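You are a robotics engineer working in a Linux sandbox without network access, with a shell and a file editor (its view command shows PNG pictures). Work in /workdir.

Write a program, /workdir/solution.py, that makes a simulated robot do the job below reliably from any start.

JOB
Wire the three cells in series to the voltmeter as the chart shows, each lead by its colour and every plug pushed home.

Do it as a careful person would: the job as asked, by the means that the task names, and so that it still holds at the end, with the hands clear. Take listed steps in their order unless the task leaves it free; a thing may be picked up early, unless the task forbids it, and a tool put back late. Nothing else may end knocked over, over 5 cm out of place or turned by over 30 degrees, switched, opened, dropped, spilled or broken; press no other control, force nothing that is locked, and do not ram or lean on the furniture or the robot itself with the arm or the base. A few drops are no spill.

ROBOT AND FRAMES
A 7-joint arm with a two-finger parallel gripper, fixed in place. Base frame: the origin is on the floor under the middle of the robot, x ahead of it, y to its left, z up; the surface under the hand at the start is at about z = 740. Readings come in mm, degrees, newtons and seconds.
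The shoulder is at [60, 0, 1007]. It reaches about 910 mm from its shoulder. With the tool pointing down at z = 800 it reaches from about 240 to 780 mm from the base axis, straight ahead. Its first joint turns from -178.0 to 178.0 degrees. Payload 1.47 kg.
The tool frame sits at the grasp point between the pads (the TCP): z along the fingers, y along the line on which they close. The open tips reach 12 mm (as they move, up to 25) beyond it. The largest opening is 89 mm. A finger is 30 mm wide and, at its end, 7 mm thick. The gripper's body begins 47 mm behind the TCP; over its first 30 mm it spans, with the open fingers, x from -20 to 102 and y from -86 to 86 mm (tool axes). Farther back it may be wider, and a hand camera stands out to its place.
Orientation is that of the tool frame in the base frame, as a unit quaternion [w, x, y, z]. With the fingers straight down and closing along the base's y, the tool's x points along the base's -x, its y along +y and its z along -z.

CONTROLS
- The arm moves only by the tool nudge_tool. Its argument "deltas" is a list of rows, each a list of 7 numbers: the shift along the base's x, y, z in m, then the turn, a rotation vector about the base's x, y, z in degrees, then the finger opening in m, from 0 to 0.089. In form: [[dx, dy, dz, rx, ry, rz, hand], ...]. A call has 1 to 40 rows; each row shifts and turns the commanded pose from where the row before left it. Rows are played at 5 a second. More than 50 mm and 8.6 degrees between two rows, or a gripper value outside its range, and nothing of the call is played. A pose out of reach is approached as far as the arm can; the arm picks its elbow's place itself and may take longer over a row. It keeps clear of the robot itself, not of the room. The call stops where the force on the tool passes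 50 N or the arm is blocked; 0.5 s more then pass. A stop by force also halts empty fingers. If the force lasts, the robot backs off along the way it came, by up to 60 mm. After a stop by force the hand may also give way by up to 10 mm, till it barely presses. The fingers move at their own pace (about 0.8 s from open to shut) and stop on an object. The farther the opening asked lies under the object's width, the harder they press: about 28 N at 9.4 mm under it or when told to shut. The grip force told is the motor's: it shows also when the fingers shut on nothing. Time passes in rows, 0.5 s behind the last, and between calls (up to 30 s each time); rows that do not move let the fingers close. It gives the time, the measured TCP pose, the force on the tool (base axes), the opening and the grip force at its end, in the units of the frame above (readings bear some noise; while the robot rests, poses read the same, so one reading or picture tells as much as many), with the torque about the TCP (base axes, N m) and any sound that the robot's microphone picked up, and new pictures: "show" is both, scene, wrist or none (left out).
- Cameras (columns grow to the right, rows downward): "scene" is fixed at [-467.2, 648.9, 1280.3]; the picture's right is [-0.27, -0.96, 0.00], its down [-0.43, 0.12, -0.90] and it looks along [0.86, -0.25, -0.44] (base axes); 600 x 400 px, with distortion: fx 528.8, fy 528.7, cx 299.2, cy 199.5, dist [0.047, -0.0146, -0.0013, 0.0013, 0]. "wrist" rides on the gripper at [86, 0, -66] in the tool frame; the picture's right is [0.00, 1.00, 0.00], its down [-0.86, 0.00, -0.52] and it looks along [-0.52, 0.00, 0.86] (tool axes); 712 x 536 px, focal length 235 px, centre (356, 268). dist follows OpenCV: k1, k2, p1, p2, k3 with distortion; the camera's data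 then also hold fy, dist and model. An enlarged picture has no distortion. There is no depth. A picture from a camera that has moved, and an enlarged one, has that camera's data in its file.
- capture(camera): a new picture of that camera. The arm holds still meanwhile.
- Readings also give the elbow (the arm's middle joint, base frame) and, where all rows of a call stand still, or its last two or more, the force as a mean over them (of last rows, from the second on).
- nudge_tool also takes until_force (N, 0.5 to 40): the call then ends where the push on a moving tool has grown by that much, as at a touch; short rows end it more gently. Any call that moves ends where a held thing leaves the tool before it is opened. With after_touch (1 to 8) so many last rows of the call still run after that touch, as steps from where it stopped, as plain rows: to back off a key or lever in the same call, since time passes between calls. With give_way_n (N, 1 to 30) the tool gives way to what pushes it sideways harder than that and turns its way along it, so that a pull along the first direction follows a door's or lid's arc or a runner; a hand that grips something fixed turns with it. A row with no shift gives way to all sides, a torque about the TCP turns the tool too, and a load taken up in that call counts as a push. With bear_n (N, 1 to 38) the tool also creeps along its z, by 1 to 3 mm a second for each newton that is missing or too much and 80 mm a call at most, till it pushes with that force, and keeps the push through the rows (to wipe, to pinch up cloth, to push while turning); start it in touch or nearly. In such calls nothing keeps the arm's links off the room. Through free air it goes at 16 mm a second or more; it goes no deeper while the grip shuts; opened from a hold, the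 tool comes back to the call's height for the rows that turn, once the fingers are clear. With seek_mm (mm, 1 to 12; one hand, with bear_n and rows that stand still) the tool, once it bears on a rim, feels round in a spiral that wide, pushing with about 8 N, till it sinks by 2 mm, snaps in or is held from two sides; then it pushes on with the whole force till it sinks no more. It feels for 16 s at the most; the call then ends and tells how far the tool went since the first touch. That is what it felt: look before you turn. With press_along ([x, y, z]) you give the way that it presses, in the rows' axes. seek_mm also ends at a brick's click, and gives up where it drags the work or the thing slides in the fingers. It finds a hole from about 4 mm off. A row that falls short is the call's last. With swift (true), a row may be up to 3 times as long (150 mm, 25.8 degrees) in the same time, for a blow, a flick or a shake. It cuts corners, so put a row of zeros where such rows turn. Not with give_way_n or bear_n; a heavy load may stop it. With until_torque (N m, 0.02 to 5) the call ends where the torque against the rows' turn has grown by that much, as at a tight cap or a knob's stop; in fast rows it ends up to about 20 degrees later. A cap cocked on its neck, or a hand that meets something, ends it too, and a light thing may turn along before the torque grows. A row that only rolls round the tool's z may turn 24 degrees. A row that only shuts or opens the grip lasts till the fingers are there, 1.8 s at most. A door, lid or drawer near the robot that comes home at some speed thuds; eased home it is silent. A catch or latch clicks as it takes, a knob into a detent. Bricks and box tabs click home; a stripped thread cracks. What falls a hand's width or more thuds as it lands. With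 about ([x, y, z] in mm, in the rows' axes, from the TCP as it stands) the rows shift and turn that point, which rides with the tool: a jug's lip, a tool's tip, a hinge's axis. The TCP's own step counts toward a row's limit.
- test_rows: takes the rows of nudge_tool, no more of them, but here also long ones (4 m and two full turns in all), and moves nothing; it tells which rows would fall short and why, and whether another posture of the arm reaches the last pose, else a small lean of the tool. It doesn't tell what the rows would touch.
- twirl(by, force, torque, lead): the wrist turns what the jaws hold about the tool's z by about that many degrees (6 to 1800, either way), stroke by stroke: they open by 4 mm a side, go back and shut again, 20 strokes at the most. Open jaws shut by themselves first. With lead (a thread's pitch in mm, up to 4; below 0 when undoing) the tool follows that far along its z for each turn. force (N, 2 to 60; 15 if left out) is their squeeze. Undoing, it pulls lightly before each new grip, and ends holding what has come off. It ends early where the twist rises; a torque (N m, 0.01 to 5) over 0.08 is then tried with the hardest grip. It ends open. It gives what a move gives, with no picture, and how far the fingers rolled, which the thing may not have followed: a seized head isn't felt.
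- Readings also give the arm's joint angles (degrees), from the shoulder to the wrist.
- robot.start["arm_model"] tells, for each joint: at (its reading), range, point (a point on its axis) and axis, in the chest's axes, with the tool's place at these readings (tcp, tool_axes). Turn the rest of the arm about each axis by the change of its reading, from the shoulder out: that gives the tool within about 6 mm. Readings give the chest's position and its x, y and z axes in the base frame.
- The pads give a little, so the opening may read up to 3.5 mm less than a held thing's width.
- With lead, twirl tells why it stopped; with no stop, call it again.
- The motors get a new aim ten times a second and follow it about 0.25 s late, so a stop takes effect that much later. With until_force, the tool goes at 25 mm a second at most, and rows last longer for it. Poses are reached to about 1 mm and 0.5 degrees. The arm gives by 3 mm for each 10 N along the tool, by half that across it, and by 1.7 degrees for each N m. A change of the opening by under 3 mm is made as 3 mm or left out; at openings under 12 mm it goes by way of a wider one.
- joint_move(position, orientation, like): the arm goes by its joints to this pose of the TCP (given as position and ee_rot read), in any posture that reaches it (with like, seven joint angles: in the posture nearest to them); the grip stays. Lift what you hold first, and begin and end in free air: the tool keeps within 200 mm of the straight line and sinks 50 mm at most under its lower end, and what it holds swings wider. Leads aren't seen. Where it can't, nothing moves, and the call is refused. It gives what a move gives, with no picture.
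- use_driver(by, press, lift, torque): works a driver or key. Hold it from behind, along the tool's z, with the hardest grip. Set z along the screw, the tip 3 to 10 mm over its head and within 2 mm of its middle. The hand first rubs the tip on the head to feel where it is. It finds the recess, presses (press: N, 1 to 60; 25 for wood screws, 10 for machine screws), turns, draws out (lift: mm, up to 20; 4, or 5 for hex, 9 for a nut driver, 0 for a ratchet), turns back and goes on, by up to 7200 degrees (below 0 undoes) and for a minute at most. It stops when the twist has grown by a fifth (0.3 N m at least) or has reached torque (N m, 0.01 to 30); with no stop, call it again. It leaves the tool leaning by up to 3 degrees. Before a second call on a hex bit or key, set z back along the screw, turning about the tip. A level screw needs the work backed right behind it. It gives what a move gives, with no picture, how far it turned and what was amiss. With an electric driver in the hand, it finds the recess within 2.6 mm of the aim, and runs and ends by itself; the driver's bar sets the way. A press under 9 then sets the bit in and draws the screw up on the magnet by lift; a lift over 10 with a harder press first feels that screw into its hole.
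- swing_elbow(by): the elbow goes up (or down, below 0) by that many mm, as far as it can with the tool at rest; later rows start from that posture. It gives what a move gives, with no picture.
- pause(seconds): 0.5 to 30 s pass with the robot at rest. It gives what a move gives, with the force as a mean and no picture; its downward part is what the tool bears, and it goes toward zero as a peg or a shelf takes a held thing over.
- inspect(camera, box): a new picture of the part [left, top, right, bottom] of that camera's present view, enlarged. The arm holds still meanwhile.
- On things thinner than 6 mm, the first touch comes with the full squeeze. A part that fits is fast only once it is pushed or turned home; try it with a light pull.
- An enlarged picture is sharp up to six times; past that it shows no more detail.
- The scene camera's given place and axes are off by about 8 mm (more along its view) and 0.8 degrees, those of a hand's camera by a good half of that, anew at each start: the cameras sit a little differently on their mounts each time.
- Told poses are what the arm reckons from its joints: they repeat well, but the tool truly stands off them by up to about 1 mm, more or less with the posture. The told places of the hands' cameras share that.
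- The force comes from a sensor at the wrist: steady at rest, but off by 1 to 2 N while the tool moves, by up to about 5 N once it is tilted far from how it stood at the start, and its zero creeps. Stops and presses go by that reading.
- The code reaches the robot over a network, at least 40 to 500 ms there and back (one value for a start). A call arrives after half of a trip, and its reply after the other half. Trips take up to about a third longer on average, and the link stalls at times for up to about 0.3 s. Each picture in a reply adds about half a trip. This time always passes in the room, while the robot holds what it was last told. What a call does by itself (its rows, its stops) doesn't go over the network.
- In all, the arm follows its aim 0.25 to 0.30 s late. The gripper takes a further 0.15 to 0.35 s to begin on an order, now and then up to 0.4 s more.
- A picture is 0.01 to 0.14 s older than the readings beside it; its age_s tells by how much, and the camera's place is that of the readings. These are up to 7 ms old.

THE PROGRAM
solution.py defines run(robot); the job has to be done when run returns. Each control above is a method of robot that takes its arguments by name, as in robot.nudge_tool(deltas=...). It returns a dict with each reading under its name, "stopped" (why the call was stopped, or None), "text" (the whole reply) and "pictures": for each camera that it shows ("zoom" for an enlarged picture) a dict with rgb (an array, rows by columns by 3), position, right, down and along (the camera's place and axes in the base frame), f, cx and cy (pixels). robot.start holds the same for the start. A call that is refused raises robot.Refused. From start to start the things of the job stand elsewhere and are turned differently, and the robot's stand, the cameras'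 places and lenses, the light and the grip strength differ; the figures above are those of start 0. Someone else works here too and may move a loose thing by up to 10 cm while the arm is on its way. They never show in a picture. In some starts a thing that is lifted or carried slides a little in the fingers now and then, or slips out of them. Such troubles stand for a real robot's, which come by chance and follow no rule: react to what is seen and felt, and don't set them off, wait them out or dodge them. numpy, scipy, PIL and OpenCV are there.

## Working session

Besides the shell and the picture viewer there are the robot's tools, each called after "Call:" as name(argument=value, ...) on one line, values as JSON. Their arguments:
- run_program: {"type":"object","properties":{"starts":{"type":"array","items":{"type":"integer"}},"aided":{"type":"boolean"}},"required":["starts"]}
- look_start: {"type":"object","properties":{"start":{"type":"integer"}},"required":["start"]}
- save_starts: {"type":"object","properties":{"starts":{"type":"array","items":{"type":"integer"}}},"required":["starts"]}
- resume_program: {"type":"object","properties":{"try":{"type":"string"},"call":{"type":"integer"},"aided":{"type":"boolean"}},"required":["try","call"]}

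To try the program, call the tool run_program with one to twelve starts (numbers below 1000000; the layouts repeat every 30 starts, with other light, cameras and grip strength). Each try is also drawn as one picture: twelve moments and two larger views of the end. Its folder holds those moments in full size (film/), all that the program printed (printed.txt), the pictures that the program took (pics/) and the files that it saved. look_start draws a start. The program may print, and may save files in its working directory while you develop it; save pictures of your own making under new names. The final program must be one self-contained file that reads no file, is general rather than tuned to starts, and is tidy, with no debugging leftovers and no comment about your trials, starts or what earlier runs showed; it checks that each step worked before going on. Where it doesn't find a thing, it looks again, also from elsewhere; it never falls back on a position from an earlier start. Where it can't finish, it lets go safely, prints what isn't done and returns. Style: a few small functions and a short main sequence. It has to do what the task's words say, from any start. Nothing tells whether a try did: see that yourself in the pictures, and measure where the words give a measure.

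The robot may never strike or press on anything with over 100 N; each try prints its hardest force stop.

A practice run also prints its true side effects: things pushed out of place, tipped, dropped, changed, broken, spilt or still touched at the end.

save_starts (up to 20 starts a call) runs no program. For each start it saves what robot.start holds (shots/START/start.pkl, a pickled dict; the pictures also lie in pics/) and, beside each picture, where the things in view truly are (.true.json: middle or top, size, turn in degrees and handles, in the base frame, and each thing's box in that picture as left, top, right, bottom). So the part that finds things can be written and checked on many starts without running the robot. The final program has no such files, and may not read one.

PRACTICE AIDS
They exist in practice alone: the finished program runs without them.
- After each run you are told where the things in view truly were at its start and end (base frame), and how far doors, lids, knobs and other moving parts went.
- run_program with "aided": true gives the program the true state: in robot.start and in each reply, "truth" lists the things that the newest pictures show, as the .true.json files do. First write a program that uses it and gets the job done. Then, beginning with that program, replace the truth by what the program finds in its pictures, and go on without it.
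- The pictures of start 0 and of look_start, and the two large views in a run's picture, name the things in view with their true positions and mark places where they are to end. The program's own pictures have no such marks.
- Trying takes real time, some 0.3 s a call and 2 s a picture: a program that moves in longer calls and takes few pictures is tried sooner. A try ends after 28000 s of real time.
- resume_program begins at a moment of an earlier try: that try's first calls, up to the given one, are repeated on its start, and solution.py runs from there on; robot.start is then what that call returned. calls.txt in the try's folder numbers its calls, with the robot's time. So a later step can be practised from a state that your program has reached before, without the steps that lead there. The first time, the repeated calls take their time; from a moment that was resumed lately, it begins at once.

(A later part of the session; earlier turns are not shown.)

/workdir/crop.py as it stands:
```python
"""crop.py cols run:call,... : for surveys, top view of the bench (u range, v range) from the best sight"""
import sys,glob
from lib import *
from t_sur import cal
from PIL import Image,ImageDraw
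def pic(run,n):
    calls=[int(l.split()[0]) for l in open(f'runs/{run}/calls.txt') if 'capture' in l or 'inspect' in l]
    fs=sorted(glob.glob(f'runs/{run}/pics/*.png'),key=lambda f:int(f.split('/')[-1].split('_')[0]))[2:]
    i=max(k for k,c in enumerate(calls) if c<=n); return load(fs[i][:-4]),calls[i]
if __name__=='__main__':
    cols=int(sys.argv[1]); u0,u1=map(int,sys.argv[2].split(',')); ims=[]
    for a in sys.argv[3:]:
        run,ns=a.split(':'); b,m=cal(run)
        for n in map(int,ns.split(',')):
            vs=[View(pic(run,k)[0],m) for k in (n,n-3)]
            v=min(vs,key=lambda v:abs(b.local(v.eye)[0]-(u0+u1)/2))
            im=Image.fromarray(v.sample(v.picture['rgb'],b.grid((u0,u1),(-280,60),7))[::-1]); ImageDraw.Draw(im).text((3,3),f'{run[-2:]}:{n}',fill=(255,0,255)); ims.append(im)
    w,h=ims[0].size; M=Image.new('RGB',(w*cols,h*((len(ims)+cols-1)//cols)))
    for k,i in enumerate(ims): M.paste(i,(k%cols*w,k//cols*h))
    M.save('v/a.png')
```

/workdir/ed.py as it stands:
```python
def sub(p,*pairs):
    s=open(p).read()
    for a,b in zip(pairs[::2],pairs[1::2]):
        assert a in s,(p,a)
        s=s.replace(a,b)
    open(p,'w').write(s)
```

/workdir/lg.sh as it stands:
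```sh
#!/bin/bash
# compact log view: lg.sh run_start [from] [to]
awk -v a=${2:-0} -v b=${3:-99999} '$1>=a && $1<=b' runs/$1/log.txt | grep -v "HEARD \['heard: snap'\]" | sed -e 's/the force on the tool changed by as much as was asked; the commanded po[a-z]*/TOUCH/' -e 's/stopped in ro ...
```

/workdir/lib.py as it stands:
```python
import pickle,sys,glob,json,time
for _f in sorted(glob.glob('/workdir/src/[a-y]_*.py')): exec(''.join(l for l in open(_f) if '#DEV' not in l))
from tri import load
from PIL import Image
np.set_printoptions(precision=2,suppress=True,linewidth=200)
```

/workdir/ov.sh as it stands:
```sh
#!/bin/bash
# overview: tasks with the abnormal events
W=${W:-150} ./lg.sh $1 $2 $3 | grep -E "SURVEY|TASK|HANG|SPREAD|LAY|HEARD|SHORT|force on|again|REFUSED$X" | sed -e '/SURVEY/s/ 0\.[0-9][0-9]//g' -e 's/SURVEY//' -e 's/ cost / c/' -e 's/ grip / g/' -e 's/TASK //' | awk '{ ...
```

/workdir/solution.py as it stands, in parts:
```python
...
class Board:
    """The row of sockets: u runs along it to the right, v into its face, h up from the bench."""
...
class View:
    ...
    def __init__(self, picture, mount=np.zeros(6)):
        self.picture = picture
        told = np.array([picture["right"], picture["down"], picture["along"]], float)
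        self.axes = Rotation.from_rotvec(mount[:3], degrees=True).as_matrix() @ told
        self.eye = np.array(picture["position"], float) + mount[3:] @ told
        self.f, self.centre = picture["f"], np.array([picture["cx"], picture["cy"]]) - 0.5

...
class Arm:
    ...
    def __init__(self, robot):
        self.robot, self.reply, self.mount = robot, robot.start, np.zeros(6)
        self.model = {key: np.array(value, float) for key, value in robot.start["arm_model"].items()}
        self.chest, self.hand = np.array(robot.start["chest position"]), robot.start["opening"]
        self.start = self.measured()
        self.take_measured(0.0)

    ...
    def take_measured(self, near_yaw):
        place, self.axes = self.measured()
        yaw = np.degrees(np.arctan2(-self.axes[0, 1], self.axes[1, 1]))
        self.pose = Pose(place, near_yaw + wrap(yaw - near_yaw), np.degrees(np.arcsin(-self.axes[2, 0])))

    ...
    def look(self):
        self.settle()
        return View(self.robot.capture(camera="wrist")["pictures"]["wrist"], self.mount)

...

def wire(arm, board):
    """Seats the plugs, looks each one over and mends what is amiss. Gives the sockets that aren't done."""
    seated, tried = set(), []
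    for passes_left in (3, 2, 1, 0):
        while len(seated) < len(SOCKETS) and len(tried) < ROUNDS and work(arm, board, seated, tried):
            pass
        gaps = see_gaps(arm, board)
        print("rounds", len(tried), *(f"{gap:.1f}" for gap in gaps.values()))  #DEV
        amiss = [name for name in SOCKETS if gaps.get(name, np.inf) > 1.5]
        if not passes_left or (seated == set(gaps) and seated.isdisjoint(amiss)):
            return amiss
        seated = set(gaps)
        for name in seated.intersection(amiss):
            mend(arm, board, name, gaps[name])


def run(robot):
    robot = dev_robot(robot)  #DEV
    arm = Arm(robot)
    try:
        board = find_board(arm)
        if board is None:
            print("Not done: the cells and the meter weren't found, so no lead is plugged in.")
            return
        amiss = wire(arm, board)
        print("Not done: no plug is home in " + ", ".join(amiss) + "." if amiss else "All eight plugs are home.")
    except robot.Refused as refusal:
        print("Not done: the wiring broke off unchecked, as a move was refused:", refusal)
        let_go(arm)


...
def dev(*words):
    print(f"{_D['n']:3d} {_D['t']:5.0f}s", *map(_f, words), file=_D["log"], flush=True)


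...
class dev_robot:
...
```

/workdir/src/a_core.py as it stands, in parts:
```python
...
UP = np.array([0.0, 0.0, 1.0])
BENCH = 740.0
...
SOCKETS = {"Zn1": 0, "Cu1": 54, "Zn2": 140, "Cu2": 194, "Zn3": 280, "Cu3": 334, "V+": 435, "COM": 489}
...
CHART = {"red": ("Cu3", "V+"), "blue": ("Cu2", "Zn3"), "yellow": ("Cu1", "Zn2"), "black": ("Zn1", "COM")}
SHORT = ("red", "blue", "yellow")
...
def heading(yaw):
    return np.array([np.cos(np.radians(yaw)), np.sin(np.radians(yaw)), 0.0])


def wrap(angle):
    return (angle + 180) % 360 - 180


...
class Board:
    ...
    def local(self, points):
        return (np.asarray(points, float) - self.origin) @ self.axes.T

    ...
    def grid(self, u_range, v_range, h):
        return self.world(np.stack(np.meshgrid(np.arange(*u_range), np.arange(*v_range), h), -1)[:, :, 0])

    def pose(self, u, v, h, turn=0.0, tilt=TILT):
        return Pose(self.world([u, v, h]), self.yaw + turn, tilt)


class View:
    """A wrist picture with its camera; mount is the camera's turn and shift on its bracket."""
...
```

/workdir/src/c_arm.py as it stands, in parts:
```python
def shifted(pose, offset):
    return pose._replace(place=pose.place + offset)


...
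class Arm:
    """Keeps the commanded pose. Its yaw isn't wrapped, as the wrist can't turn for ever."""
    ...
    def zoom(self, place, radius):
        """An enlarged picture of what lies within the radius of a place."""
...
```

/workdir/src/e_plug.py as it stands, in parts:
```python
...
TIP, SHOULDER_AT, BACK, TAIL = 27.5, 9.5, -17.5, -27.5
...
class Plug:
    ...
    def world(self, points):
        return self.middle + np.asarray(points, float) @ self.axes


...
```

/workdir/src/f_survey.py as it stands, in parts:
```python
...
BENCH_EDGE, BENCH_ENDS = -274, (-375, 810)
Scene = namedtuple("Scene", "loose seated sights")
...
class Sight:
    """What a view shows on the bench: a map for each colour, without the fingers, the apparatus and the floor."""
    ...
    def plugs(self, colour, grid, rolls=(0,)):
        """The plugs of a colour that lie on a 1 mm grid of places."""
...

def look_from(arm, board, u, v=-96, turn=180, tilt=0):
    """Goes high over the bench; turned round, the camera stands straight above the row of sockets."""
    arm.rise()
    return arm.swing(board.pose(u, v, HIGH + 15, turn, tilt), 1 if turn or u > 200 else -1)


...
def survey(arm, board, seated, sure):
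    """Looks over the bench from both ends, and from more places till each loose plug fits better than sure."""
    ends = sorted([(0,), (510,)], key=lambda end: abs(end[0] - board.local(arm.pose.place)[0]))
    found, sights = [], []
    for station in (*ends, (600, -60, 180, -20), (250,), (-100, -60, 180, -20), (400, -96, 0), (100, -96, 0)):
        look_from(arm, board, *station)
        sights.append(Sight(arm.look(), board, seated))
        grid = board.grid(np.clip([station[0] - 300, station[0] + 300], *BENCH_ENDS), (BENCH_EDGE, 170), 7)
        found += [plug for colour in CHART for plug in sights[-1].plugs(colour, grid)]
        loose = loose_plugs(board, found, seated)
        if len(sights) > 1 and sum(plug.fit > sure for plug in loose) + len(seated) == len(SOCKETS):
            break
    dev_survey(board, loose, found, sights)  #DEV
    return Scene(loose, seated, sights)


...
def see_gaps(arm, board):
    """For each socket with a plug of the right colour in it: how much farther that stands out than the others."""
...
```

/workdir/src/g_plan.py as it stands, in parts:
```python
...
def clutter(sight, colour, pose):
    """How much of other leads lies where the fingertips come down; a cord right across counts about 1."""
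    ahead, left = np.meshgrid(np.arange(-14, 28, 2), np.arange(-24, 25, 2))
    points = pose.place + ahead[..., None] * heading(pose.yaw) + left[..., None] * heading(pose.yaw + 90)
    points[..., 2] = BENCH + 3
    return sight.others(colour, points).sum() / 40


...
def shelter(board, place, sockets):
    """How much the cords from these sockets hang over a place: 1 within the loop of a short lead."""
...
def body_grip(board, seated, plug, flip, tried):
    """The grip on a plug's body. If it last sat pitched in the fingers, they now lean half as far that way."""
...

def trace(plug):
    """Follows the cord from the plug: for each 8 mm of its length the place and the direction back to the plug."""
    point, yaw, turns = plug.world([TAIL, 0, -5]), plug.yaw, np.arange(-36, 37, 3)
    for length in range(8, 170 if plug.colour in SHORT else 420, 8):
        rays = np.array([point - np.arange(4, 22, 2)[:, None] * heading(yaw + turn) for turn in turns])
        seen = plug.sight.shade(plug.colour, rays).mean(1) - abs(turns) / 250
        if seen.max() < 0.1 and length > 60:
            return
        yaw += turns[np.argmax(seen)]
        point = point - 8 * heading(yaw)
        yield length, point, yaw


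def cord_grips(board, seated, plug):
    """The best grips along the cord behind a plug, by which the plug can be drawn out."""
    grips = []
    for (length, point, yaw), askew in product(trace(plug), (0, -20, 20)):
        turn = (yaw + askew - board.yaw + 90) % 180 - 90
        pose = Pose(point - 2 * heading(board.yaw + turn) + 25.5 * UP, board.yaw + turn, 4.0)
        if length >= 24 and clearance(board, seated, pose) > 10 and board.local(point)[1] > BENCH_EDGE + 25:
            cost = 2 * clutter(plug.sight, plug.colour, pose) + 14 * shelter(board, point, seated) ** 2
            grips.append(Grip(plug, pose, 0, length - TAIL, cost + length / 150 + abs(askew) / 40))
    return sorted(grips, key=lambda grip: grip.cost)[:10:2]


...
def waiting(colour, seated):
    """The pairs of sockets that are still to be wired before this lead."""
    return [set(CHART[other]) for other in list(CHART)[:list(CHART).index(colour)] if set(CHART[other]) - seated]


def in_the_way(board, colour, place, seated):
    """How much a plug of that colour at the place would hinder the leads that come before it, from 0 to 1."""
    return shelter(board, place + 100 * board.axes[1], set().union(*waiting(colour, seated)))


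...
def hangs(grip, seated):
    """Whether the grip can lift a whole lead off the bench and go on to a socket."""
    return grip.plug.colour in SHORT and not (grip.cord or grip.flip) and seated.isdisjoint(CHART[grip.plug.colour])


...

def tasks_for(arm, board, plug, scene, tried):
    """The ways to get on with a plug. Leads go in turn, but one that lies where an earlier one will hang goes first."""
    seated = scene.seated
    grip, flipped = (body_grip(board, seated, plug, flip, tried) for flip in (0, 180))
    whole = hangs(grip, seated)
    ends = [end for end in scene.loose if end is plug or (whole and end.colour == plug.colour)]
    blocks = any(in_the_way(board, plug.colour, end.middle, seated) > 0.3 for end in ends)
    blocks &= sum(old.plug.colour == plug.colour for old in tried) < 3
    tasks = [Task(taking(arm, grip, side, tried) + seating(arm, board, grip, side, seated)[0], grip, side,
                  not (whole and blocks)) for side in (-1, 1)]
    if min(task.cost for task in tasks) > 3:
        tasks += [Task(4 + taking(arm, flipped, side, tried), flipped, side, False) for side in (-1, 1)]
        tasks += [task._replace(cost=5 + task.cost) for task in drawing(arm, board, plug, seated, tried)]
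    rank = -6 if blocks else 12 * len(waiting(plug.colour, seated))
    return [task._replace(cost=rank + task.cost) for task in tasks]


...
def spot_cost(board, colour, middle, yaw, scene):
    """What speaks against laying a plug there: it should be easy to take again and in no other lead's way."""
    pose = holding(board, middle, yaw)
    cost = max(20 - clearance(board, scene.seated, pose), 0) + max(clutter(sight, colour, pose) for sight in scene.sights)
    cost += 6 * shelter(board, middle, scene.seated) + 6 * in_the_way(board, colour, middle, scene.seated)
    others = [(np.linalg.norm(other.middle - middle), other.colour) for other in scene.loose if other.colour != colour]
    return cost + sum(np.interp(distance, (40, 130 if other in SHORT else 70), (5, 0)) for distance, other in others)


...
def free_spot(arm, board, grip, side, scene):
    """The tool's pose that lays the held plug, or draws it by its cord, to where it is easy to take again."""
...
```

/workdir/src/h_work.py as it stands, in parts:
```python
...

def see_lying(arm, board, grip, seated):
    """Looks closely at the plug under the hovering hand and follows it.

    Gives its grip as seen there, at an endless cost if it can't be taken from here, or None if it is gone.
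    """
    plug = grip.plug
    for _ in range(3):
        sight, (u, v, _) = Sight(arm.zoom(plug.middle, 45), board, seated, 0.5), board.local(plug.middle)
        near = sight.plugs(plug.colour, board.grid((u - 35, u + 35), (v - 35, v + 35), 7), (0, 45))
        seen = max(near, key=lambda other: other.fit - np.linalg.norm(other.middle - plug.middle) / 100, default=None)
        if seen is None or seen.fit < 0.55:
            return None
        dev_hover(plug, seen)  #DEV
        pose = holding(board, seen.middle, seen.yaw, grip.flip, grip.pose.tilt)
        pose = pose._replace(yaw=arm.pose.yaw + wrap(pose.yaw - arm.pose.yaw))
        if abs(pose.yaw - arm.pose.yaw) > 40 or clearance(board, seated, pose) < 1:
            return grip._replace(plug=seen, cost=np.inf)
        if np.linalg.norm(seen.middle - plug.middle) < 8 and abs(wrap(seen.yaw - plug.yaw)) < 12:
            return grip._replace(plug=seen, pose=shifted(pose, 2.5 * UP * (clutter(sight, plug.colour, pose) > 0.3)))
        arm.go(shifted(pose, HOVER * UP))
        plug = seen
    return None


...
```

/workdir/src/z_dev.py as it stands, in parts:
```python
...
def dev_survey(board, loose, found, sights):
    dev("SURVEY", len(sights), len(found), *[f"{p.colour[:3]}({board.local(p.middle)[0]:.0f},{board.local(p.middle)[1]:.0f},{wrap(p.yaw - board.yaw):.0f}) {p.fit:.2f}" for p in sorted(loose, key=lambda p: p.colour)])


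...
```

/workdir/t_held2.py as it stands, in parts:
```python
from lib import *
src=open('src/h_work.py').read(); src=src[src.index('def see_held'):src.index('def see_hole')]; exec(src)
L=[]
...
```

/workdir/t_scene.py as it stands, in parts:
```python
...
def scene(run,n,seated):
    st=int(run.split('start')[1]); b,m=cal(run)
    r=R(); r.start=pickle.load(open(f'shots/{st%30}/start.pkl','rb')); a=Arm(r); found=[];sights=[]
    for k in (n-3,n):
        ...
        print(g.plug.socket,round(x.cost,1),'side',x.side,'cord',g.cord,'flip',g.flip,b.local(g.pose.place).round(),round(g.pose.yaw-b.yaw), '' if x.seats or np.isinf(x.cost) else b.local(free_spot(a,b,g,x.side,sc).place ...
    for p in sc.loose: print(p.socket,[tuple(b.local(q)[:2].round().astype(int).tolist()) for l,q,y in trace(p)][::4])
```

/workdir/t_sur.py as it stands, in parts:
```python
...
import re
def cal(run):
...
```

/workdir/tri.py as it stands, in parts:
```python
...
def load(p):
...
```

```bash
cd /workdir && cat ed.py && python3 - <<'EOF'
from ed import sub
sub('src/h_work.py','''def see_lying(arm, board, grip, seated):''','''def find_again(view, board, plug, seated):
    """The plug as a close view shows it, or None. If black fits badly, the grey of a sheen is let in too."""
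    near, (u, v, _) = [], board.local(plug.middle)
    for dark in (0.5, 0.7):
        sight = Sight(view, board, seated, dark)
        near += sight.plugs(plug.colour, board.grid((u - 35, u + 35), (v - 35, v + 35), 7), (0, 45))
        if plug.colour in SHORT or any(other.fit > 0.7 for other in near):
            break
    return max(near, key=lambda other: other.fit - np.linalg.norm(other.middle - plug.middle) / 100, default=None)


def see_lying(arm, board, grip, seated):''',
'''        sight, (u, v, _) = Sight(arm.zoom(plug.middle, 45), board, seated, 0.5), board.local(plug.middle)
        near = sight.plugs(plug.colour, board.grid((u - 35, u + 35), (v - 35, v + 35), 7), (0, 45))
        seen = max(near, key=lambda other: other.fit - np.linalg.norm(other.middle - plug.middle) / 100, default=None)
''','''        seen = find_again(arm.zoom(plug.middle, 45), board, plug, seated)
''',
'''            return grip._replace(plug=seen, pose=shifted(pose, 2.5 * UP * (clutter(sight, plug.colour, pose) > 0.3)))
''','''            over_cords = 2.5 * UP * (clutter(seen.sight, plug.colour, pose) > 0.3)
            return grip._replace(plug=seen, pose=shifted(pose, over_cords))
''')
sub('src/g_plan.py','''def trace(plug):
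    """Follows the cord from the plug: for each 8 mm of its length the place and the direction back to the plug."""
    point, yaw, turns = plug.world([TAIL, 0, -5]), plug.yaw, np.arange(-36, 37, 3)
    for length in range(8, 170 if plug.colour in SHORT else 420, 8):
        rays = np.array([point - np.arange(4, 22, 2)[:, None] * heading(yaw + turn) for turn in turns])
        seen = plug.sight.shade(plug.colour, rays).mean(1) - abs(turns) / 250
        if seen.max() < 0.1 and length > 60:
            return
        yaw += turns[np.argmax(seen)]
        point = point - 8 * heading(yaw)
        yield length, point, yaw


''','',
'''    for (length, point, yaw), askew in product(trace(plug), (0, -20, 20)):''',
'''    for (length, point, yaw), askew in product(trace(plug, 170 if plug.colour in SHORT else 420), (0, -20, 20)):''',
'''def tasks_for(arm, board, plug, scene, tried):
    """The ways to get on with a plug. Leads go in turn, but one that lies where an earlier one will hang goes first."""
    seated = scene.seated
    grip, flipped = (body_grip(board, seated, plug, flip, tried) for flip in (0, 180))
    whole = hangs(grip, seated)
    ends = [end for end in scene.loose if end is plug or (whole and end.colour == plug.colour)]
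    blocks = any(in_the_way(board, plug.colour, end.middle, seated) > 0.3 for end in ends)
    blocks &= sum(old.plug.colour == plug.colour for old in tried) < 3
''','''def blocking(board, plug, scene, whole):
    """Whether the plug, or what is lifted with it, lies where an earlier lead will hang that isn't yet begun."""
    ends = [end for end in scene.loose if end is plug or (whole and end.colour == plug.colour)]
    places = [end.middle for end in ends]
    if plug.colour not in SHORT:
        places += [point - 90 * board.axes[1] for _, point, _ in trace(plug, 170)]
    begun = any(pair & scene.seated for pair in waiting(plug.colour, scene.seated))
    return not begun and any(in_the_way(board, plug.colour, place, scene.seated) > 0.3 for place in places)


def tasks_for(arm, board, plug, scene, tried):
    """The ways to get on with a plug. Leads go in turn, but one that blocks an earlier one goes first."""
    seated = scene.seated
    grip, flipped = (body_grip(board, seated, plug, flip, tried) for flip in (0, 180))
    whole = hangs(grip, seated)
    blocks = blocking(board, plug, scene, whole) and sum(old.plug.colour == plug.colour for old in tried) < 3
''',
'''    cost += 6 * shelter(board, middle, scene.seated) + 6 * in_the_way(board, colour, middle, scene.seated)
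''','''    cost += 6 * shelter(board, middle, scene.seated) + 6 * in_the_way(board, colour, middle, scene.seated)
    cost += max(BENCH_EDGE + 60 - board.local(middle)[1], 0) / 10
''')
sub('src/f_survey.py','''def look_from(arm, board''','''class Overview(Sight):
    """Several sights laid over each other."""

    def __init__(self, sights):
        self.sights = sights

    def shade(self, colour, points):
        return np.max([sight.shade(colour, points) for sight in self.sights], 0)


def trace(plug, reach):
    """Follows the cord from the plug: for each 8 mm of its length the place and the direction back to the plug."""
    point, yaw, turns = plug.world([TAIL, 0, -5]), plug.yaw, np.arange(-36, 37, 3)
    for length in range(8, reach, 8):
        rays = np.array([point - np.arange(4, 22, 2)[:, None] * heading(yaw + turn) for turn in turns])
        seen = plug.sight.shade(plug.colour, rays).mean(1) - abs(turns) / 250
        if seen.max() < 0.1 and length > 60:
            return
        yaw += turns[np.argmax(seen)]
        point = point - 8 * heading(yaw) - np.clip(point[2] - BENCH - 2, 0, 4) * UP
        yield length, point, yaw


def far_end(board, sights, colour, mate, socket):
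    """A stand-in for a plug that isn't seen: it lies where the cord from its seated mate passes out of sight."""
    plug = Plug(colour, board.socket(mate) - SHOULDER_AT * board.axes[1], board.yaw)
    plug.sight = Overview(sights)
    *_, (_, point, yaw) = trace(plug, 300 if colour in SHORT else 1100)
    end = Plug(colour, point + 5 * UP, yaw + 180)
    end.sight, end.socket = plug.sight, socket
    return end


def look_from(arm, board''',
'''            break
    dev_survey(board, loose, found, sights)  #DEV
''','''            break
    unseen = set(SOCKETS) - seated - {plug.socket for plug in loose}
    lost = unseen and unseen - set(see_gaps(arm, board))
    loose += [far_end(board, sights, colour, mate, socket) for colour, ends in CHART.items()
              for mate, socket in (ends, ends[::-1]) if mate in seated and socket in lost]
    dev_survey(board, loose, found, sights)  #DEV
''')
EOF
cat > t_lost.py <<'EOF'
from crop import *
class R: pass
run='030_start169'; b,m=cal(run)
r=R(); r.start=pickle.load(open('shots/19/start.pkl','rb')); a=Arm(r)
for last,seated in ((287,set(SOCKETS)-{'Zn2','Zn1','COM'}),(452,set(SOCKETS)-{'Zn2'})):
    calls=[int(l.split()[0]) for l in open(f'runs/{run}/calls.txt') if 'capture' in l]
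    ks=[c for c in calls if c<=last][-7:]
    sights=[Sight(View(pic(run,k)[0],m),b,seated) for k in ks]
    e=far_end(b,sights,'yellow','Cu1','Zn2'); print(b.local(e.middle),wrap(e.yaw-b.yaw))
    sc=Scene([e],seated,sights)
    for x in sorted(tasks_for(a,b,e,sc,[]),key=lambda t:t.cost)[:6]:
        g=x.grip; a.pose=g.pose
        print(g.plug.socket,round(x.cost,1),'side',x.side,'cord',g.cord,'flip',g.flip,b.local(g.pose.place).round(),round(g.pose.yaw-b.yaw), '' if x.seats or np.isinf(x.cost) else b.local(free_spot(a,b,g,x.side,sc).place).round())
    for c,mt in (('blue','Cu2'),('red','V+'),('black','COM'),('black','Zn1')):
        e=far_end(b,sights,c,mt,'x'); print(c,mt,b.local(e.middle),wrap(e.yaw-b.yaw))
EOF
sed -i 's/trace(p)\]/trace(p,170)]/' t_scene.py; python3 t_lost.py; python3 t_scene.py 030_start169 173 -Cu1,Zn2,Zn1,COM
```

```text
def sub(p,*pairs):
    s=open(p).read()
    for a,b in zip(pairs[::2],pairs[1::2]):
        assert a in s,(p,a)
        s=s.replace(a,b)
    open(p,'w').write(s)
[ -45.52 -270.62    7.  ] 150.0
Zn2 3.8 side 1 cord 0 flip 0 [ -37. -256.   30.] 150 
Zn2 5.3 side -1 cord 75.5 flip 0 [ -40. -204.   28.] -12 [  80. -140.   29.]
Zn2 5.4 side -1 cord 91.5 flip 0 [ -35. -189.   28.] -24 [  80. -140.   29.]
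Zn2 5.5 side -1 cord 107.5 flip 0 [ -27. -175.   28.] -30 [  60. -140.   29.]
Zn2 5.7 side -1 cord 123.5 flip 0 [ -16. -163.   28.] -42 [  60. -140.   29.]
Zn2 5.8 side -1 cord 139.5 flip 0 [  -7. -150.   28.] -33 [  80. -140.   29.]
blue Cu2 [305.27 -27.54   7.  ] -15.0
red V+ [323.7  -25.76   7.  ] 0.0
black COM [489. -93.  18.] -180.0
black Zn1 [  0. -93.  18.] -180.0
[  -3.58 -274.79    7.  ] -165.0
Zn2 3.0 side -1 cord 0 flip 0 [  -8. -258.   30.] -165 
Zn2 5.2 side -1 cord 51.5 flip 0 [ -17. -228.   28.] 6 [ 100. -140.   29.]
Zn2 5.3 side -1 cord 67.5 flip 0 [ -16. -212.   28.] -9 [ 140. -140.   29.]
Zn2 5.5 side -1 cord 83.5 flip 0 [ -12. -196.   28.] -18 [  60. -140.   29.]
Zn2 5.8 side -1 cord 59.5 flip 0 [ -17. -220.   28.] 17 [ 120. -140.   29.]
Zn2 5.9 side -1 cord 51.5 flip 0 [ -17. -227.   28.] 26 [ 100. -140.   29.]
blue Cu2 [305.69 -25.63   7.  ] -9.0
red V+ [323.3  -27.16   7.  ] 0.0
black COM [-59.5  -26.14   7.  ] 9.0
black Zn1 [541.82 -25.26   7.  ] -3.0
0.6399121284484863
Zn1 -1.9 side -1 cord 0 flip 180 [  8. -92.  30.] -73 [  -0. -181.   30.]
Zn1 -0.8 side -1 cord 51.5 flip 0 [ 64. -76.  28.] -73 [  -0. -190.   29.]
Zn1 -0.7 side -1 cord 67.5 flip 0 [ 79. -71.  28.] -67 [  -0. -190.   29.]
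Zn1 -0.3 side 1 cord 51.5 flip 0 [ 68. -76.  28.] 87 [  -0. -190.   29.]
Zn1 -0.3 side 1 cord 59.5 flip 0 [ 76. -73.  28.] 90 [  -0. -190.   29.]
Zn1 -0.2 side -1 cord 67.5 flip 0 [ 79. -70.  28.] -87 [  -0. -190.   29.]
Cu1 0.6 side -1 cord 0 flip 0 [-247. -106.   30.] -7 
Zn2 0.8 side -1 cord 0 flip 0 [-146. -103.   30.] 13 
Cu1 [(-251, -124), (-249, -156)]
Zn2 [(-142, -121), (-136, -152), (-142, -183), (-168, -200), (-200, -201)]
Zn1 [(51, -80), (81, -70), (111, -57), (142, -53), (170, -67), (194, -88)]
COM [(596, -107), (606, -138), (619, -167), (631, -197), (624, -227)]
```

Call:
save_starts(starts=[169])

```text
shots/169: start.pkl, pics/000_scene.true.json, pics/000_wrist.true.json
```

```bash
cd /workdir && cat build.sh; sed -n '258,270p' runs/030_start169/calls.txt; grep -n "def cal" -A8 t_sur.py
```

```text
#!/bin/bash
cd /workdir
if [ "$1" = final ]; then cat src/[a-y]_*.py | grep -v '#DEV' > solution.py; else cat src/[a-z]_*.py $2 > solution.py; fi
python3 -m py_compile solution.py && wc -l solution.py
258 631.3 s nudge_tool
259 633.1 s nudge_tool
260 635.3 s nudge_tool
261 637.1 s nudge_tool
262 638.7 s nudge_tool
263 648.2 s nudge_tool
264 649.4 s nudge_tool
265 651.2 s nudge_tool
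266 661.5 s nudge_tool
267 663.9 s joint_move
268 664.9 s pause
269 665.0 s capture
270 667.3 s joint_move
3:def cal(run):
4-    l=[l for l in open(f'runs/{run}/log.txt') if ' cal ' in l][-1]
5-    x=np.array(re.search(r'\[(.*?)\]',l).group(1).split(),float); return Board(*x[:3]),x[3:]
6-if __name__=='__main__':
7-    run=sys.argv[1]; b,m=cal(run); ims=[]
8-    for n in sys.argv[2:]:
9-        v=View(load(f'runs/{run}/pics/{n}_wrist'),m); s=Sight(v,b,set()); u=int(b.local(v.eye)[0])
10-        grid=b.world(np.stack(np.meshgrid(np.arange(u-300,u+300),np.arange(BENCH_EDGE,120),7),-1)[:,:,0])
11-        print(n,[(p.colour[:3],*b.local(p.middle)[:2].astype(int).tolist(),round(float(p.fit),2)) for c in CHART for p in s.plugs(c,grid)])
```

```bash
cd /workdir && cat > mkres.py <<'EOF'
"""mkres.py run unseated,... : dev build that resumes with the calibration of that run"""
import sys,pickle,os
from lib import *
from t_sur import cal
run=sys.argv[1]; st=pickle.load(open(f"shots/{run.split('start')[1]}/start.pkl",'rb')); b,m=cal(run)
def L(x): return np.asarray(x).tolist()
S={k:L(st[k]) for k in ('position','ee_rot','chest position')}
S['arm_model']={k:L(v) for k,v in st['arm_model'].items()}
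P={k:L(v) for k,v in st['pictures']['wrist'].items() if k in ('position','right','down','along','f','cx','cy')}
open('/tmp/res.py','w').write(f'''

def run(robot):
    now = robot.start
    robot = dev_robot(robot)
    robot.start = dict({S!r}, opening=26.0, pictures={{"wrist": dict({P!r}, rgb=np.zeros((536, 712, 3)))}})
    arm = Arm(robot)
    arm.reply, arm.mount, board = now, np.array({L(m)}), Board(*{L([*b.origin[:2],b.yaw])})
    arm.take_measured(board.yaw)
    dev("cal", np.array([*board.origin[:2], board.yaw, *arm.mount]))
    print(wire(arm, board, set(SOCKETS) - set({sys.argv[2].split(',')!r})))
''')
os.system('./build.sh dev /tmp/res.py')
s=open('solution.py').read().replace('def wire(arm, board):','def wire(arm, board, seated):').replace('seated, tried = set(), []','tried = []')
open('solution.py','w').write(s)
EOF
python3 mkres.py 030_start169 Zn1,Zn2,COM
```

```text
1272 solution.py
```

Call:
resume_program(try="030_start169", call=266)

```text
start 169: the program ran to its end; ended at 983 s after 169 calls; force stops 0; side effects: none; picture: runs/032_start169/film.png
truly, at the start (base frame, mm): yellow test lead middle [462.0, 235.0, 743.0]; yellow banana plug middle [489.0, 332.0, 747.0], turned -52.0 degrees; yellow banana plug middle [563.0, 237.0, 747.0], turned -52.0 degrees; blue test lead middle [251.0, 369.0, 744.0]; blue banana plug middle [265.0, 469.0, 747.0], turned -42.0 degrees; blue banana plug middle [349.0, 386.0, 747.0], turned -42.0 degrees; red test lead middle [354.0, 262.0, 743.0]; red banana plug middle [402.0, 344.0, 747.0], turned -71.0 degrees; red banana plug middle [457.0, 237.0, 747.0], turned -70.0 degrees; black test lead middle [380.0, 216.0, 743.0]; black banana plug middle [245.0, 543.0, 747.0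], turned -43.0 degrees; black banana plug middle [714.0, 78.0, 747.0], turned -46.0 degrees
truly, at the end (base frame, mm): yellow test lead middle [374.0, 435.0, 766.0]; yellow banana plug middle [380.0, 497.0, 786.0], turned -45.0 degrees; yellow banana plug middle [441.0, 437.0, 786.0], turned -45.0 degrees; blue test lead middle [455.0, 316.0, 761.0]; blue banana plug middle [479.0, 398.0, 786.0], turned -45.0 degrees; blue banana plug middle [540.0, 338.0, 786.0], turned -45.0 degrees; red test lead middle [559.0, 208.0, 765.0]; red banana plug middle [578.0, 299.0, 786.0], turned -45.0 degrees; red banana plug middle [649.0, 228.0, 786.0], turned -45.0 degrees; black test lead middle [427.0, 294.0, 753.0]; black banana plug middle [342.0, 536.0, 786.0], turned -45.0 degrees; black banana plug middle [688.0, 190.0, 786.0], turned -45.0 degrees; wiring chart middle [730.0, 500.0, 873.0], turned -39.0 degrees
rounds 5 0.0 -0.2 0.0 0.1 0.0 -0.2 0.1 -0.3
[]
```

```bash
cd /workdir && ./ov.sh 032_start169; ./build.sh dev
```

```text
33  7 4 bla(-72,-224,82) bla(584,-73,13) yel(-46,-270,147)
33  yellow [-46. -270.] side 1 -> Zn2 seat c3.90 g3.10
71  7 5 bla(-74,-224,82) bla(584,-73,13) yel(-51,-276,144)
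71  yellow [-51. -276.] cord side -1 -> Zn2 lay c5.38 g0.37
77  LAY [60. -140. 29.] -15.00
87  2 4 bla(-70,-224,83) bla(589,-73,14) yel(38,-226,161)
87  yellow [38. -226.] side 1 -> Zn2 seat c1.51 g0.78
112  2 2 bla(-70,-224,83) bla(589,-73,15)
112  black [589. -73.] side 1 -> COM seat c0.19 g0.11
137  2 2 bla(-70,-224,84)
137  black [-70. -224.] side 1 -> Zn1 seat c1.29 g0.26
1261 solution.py
```

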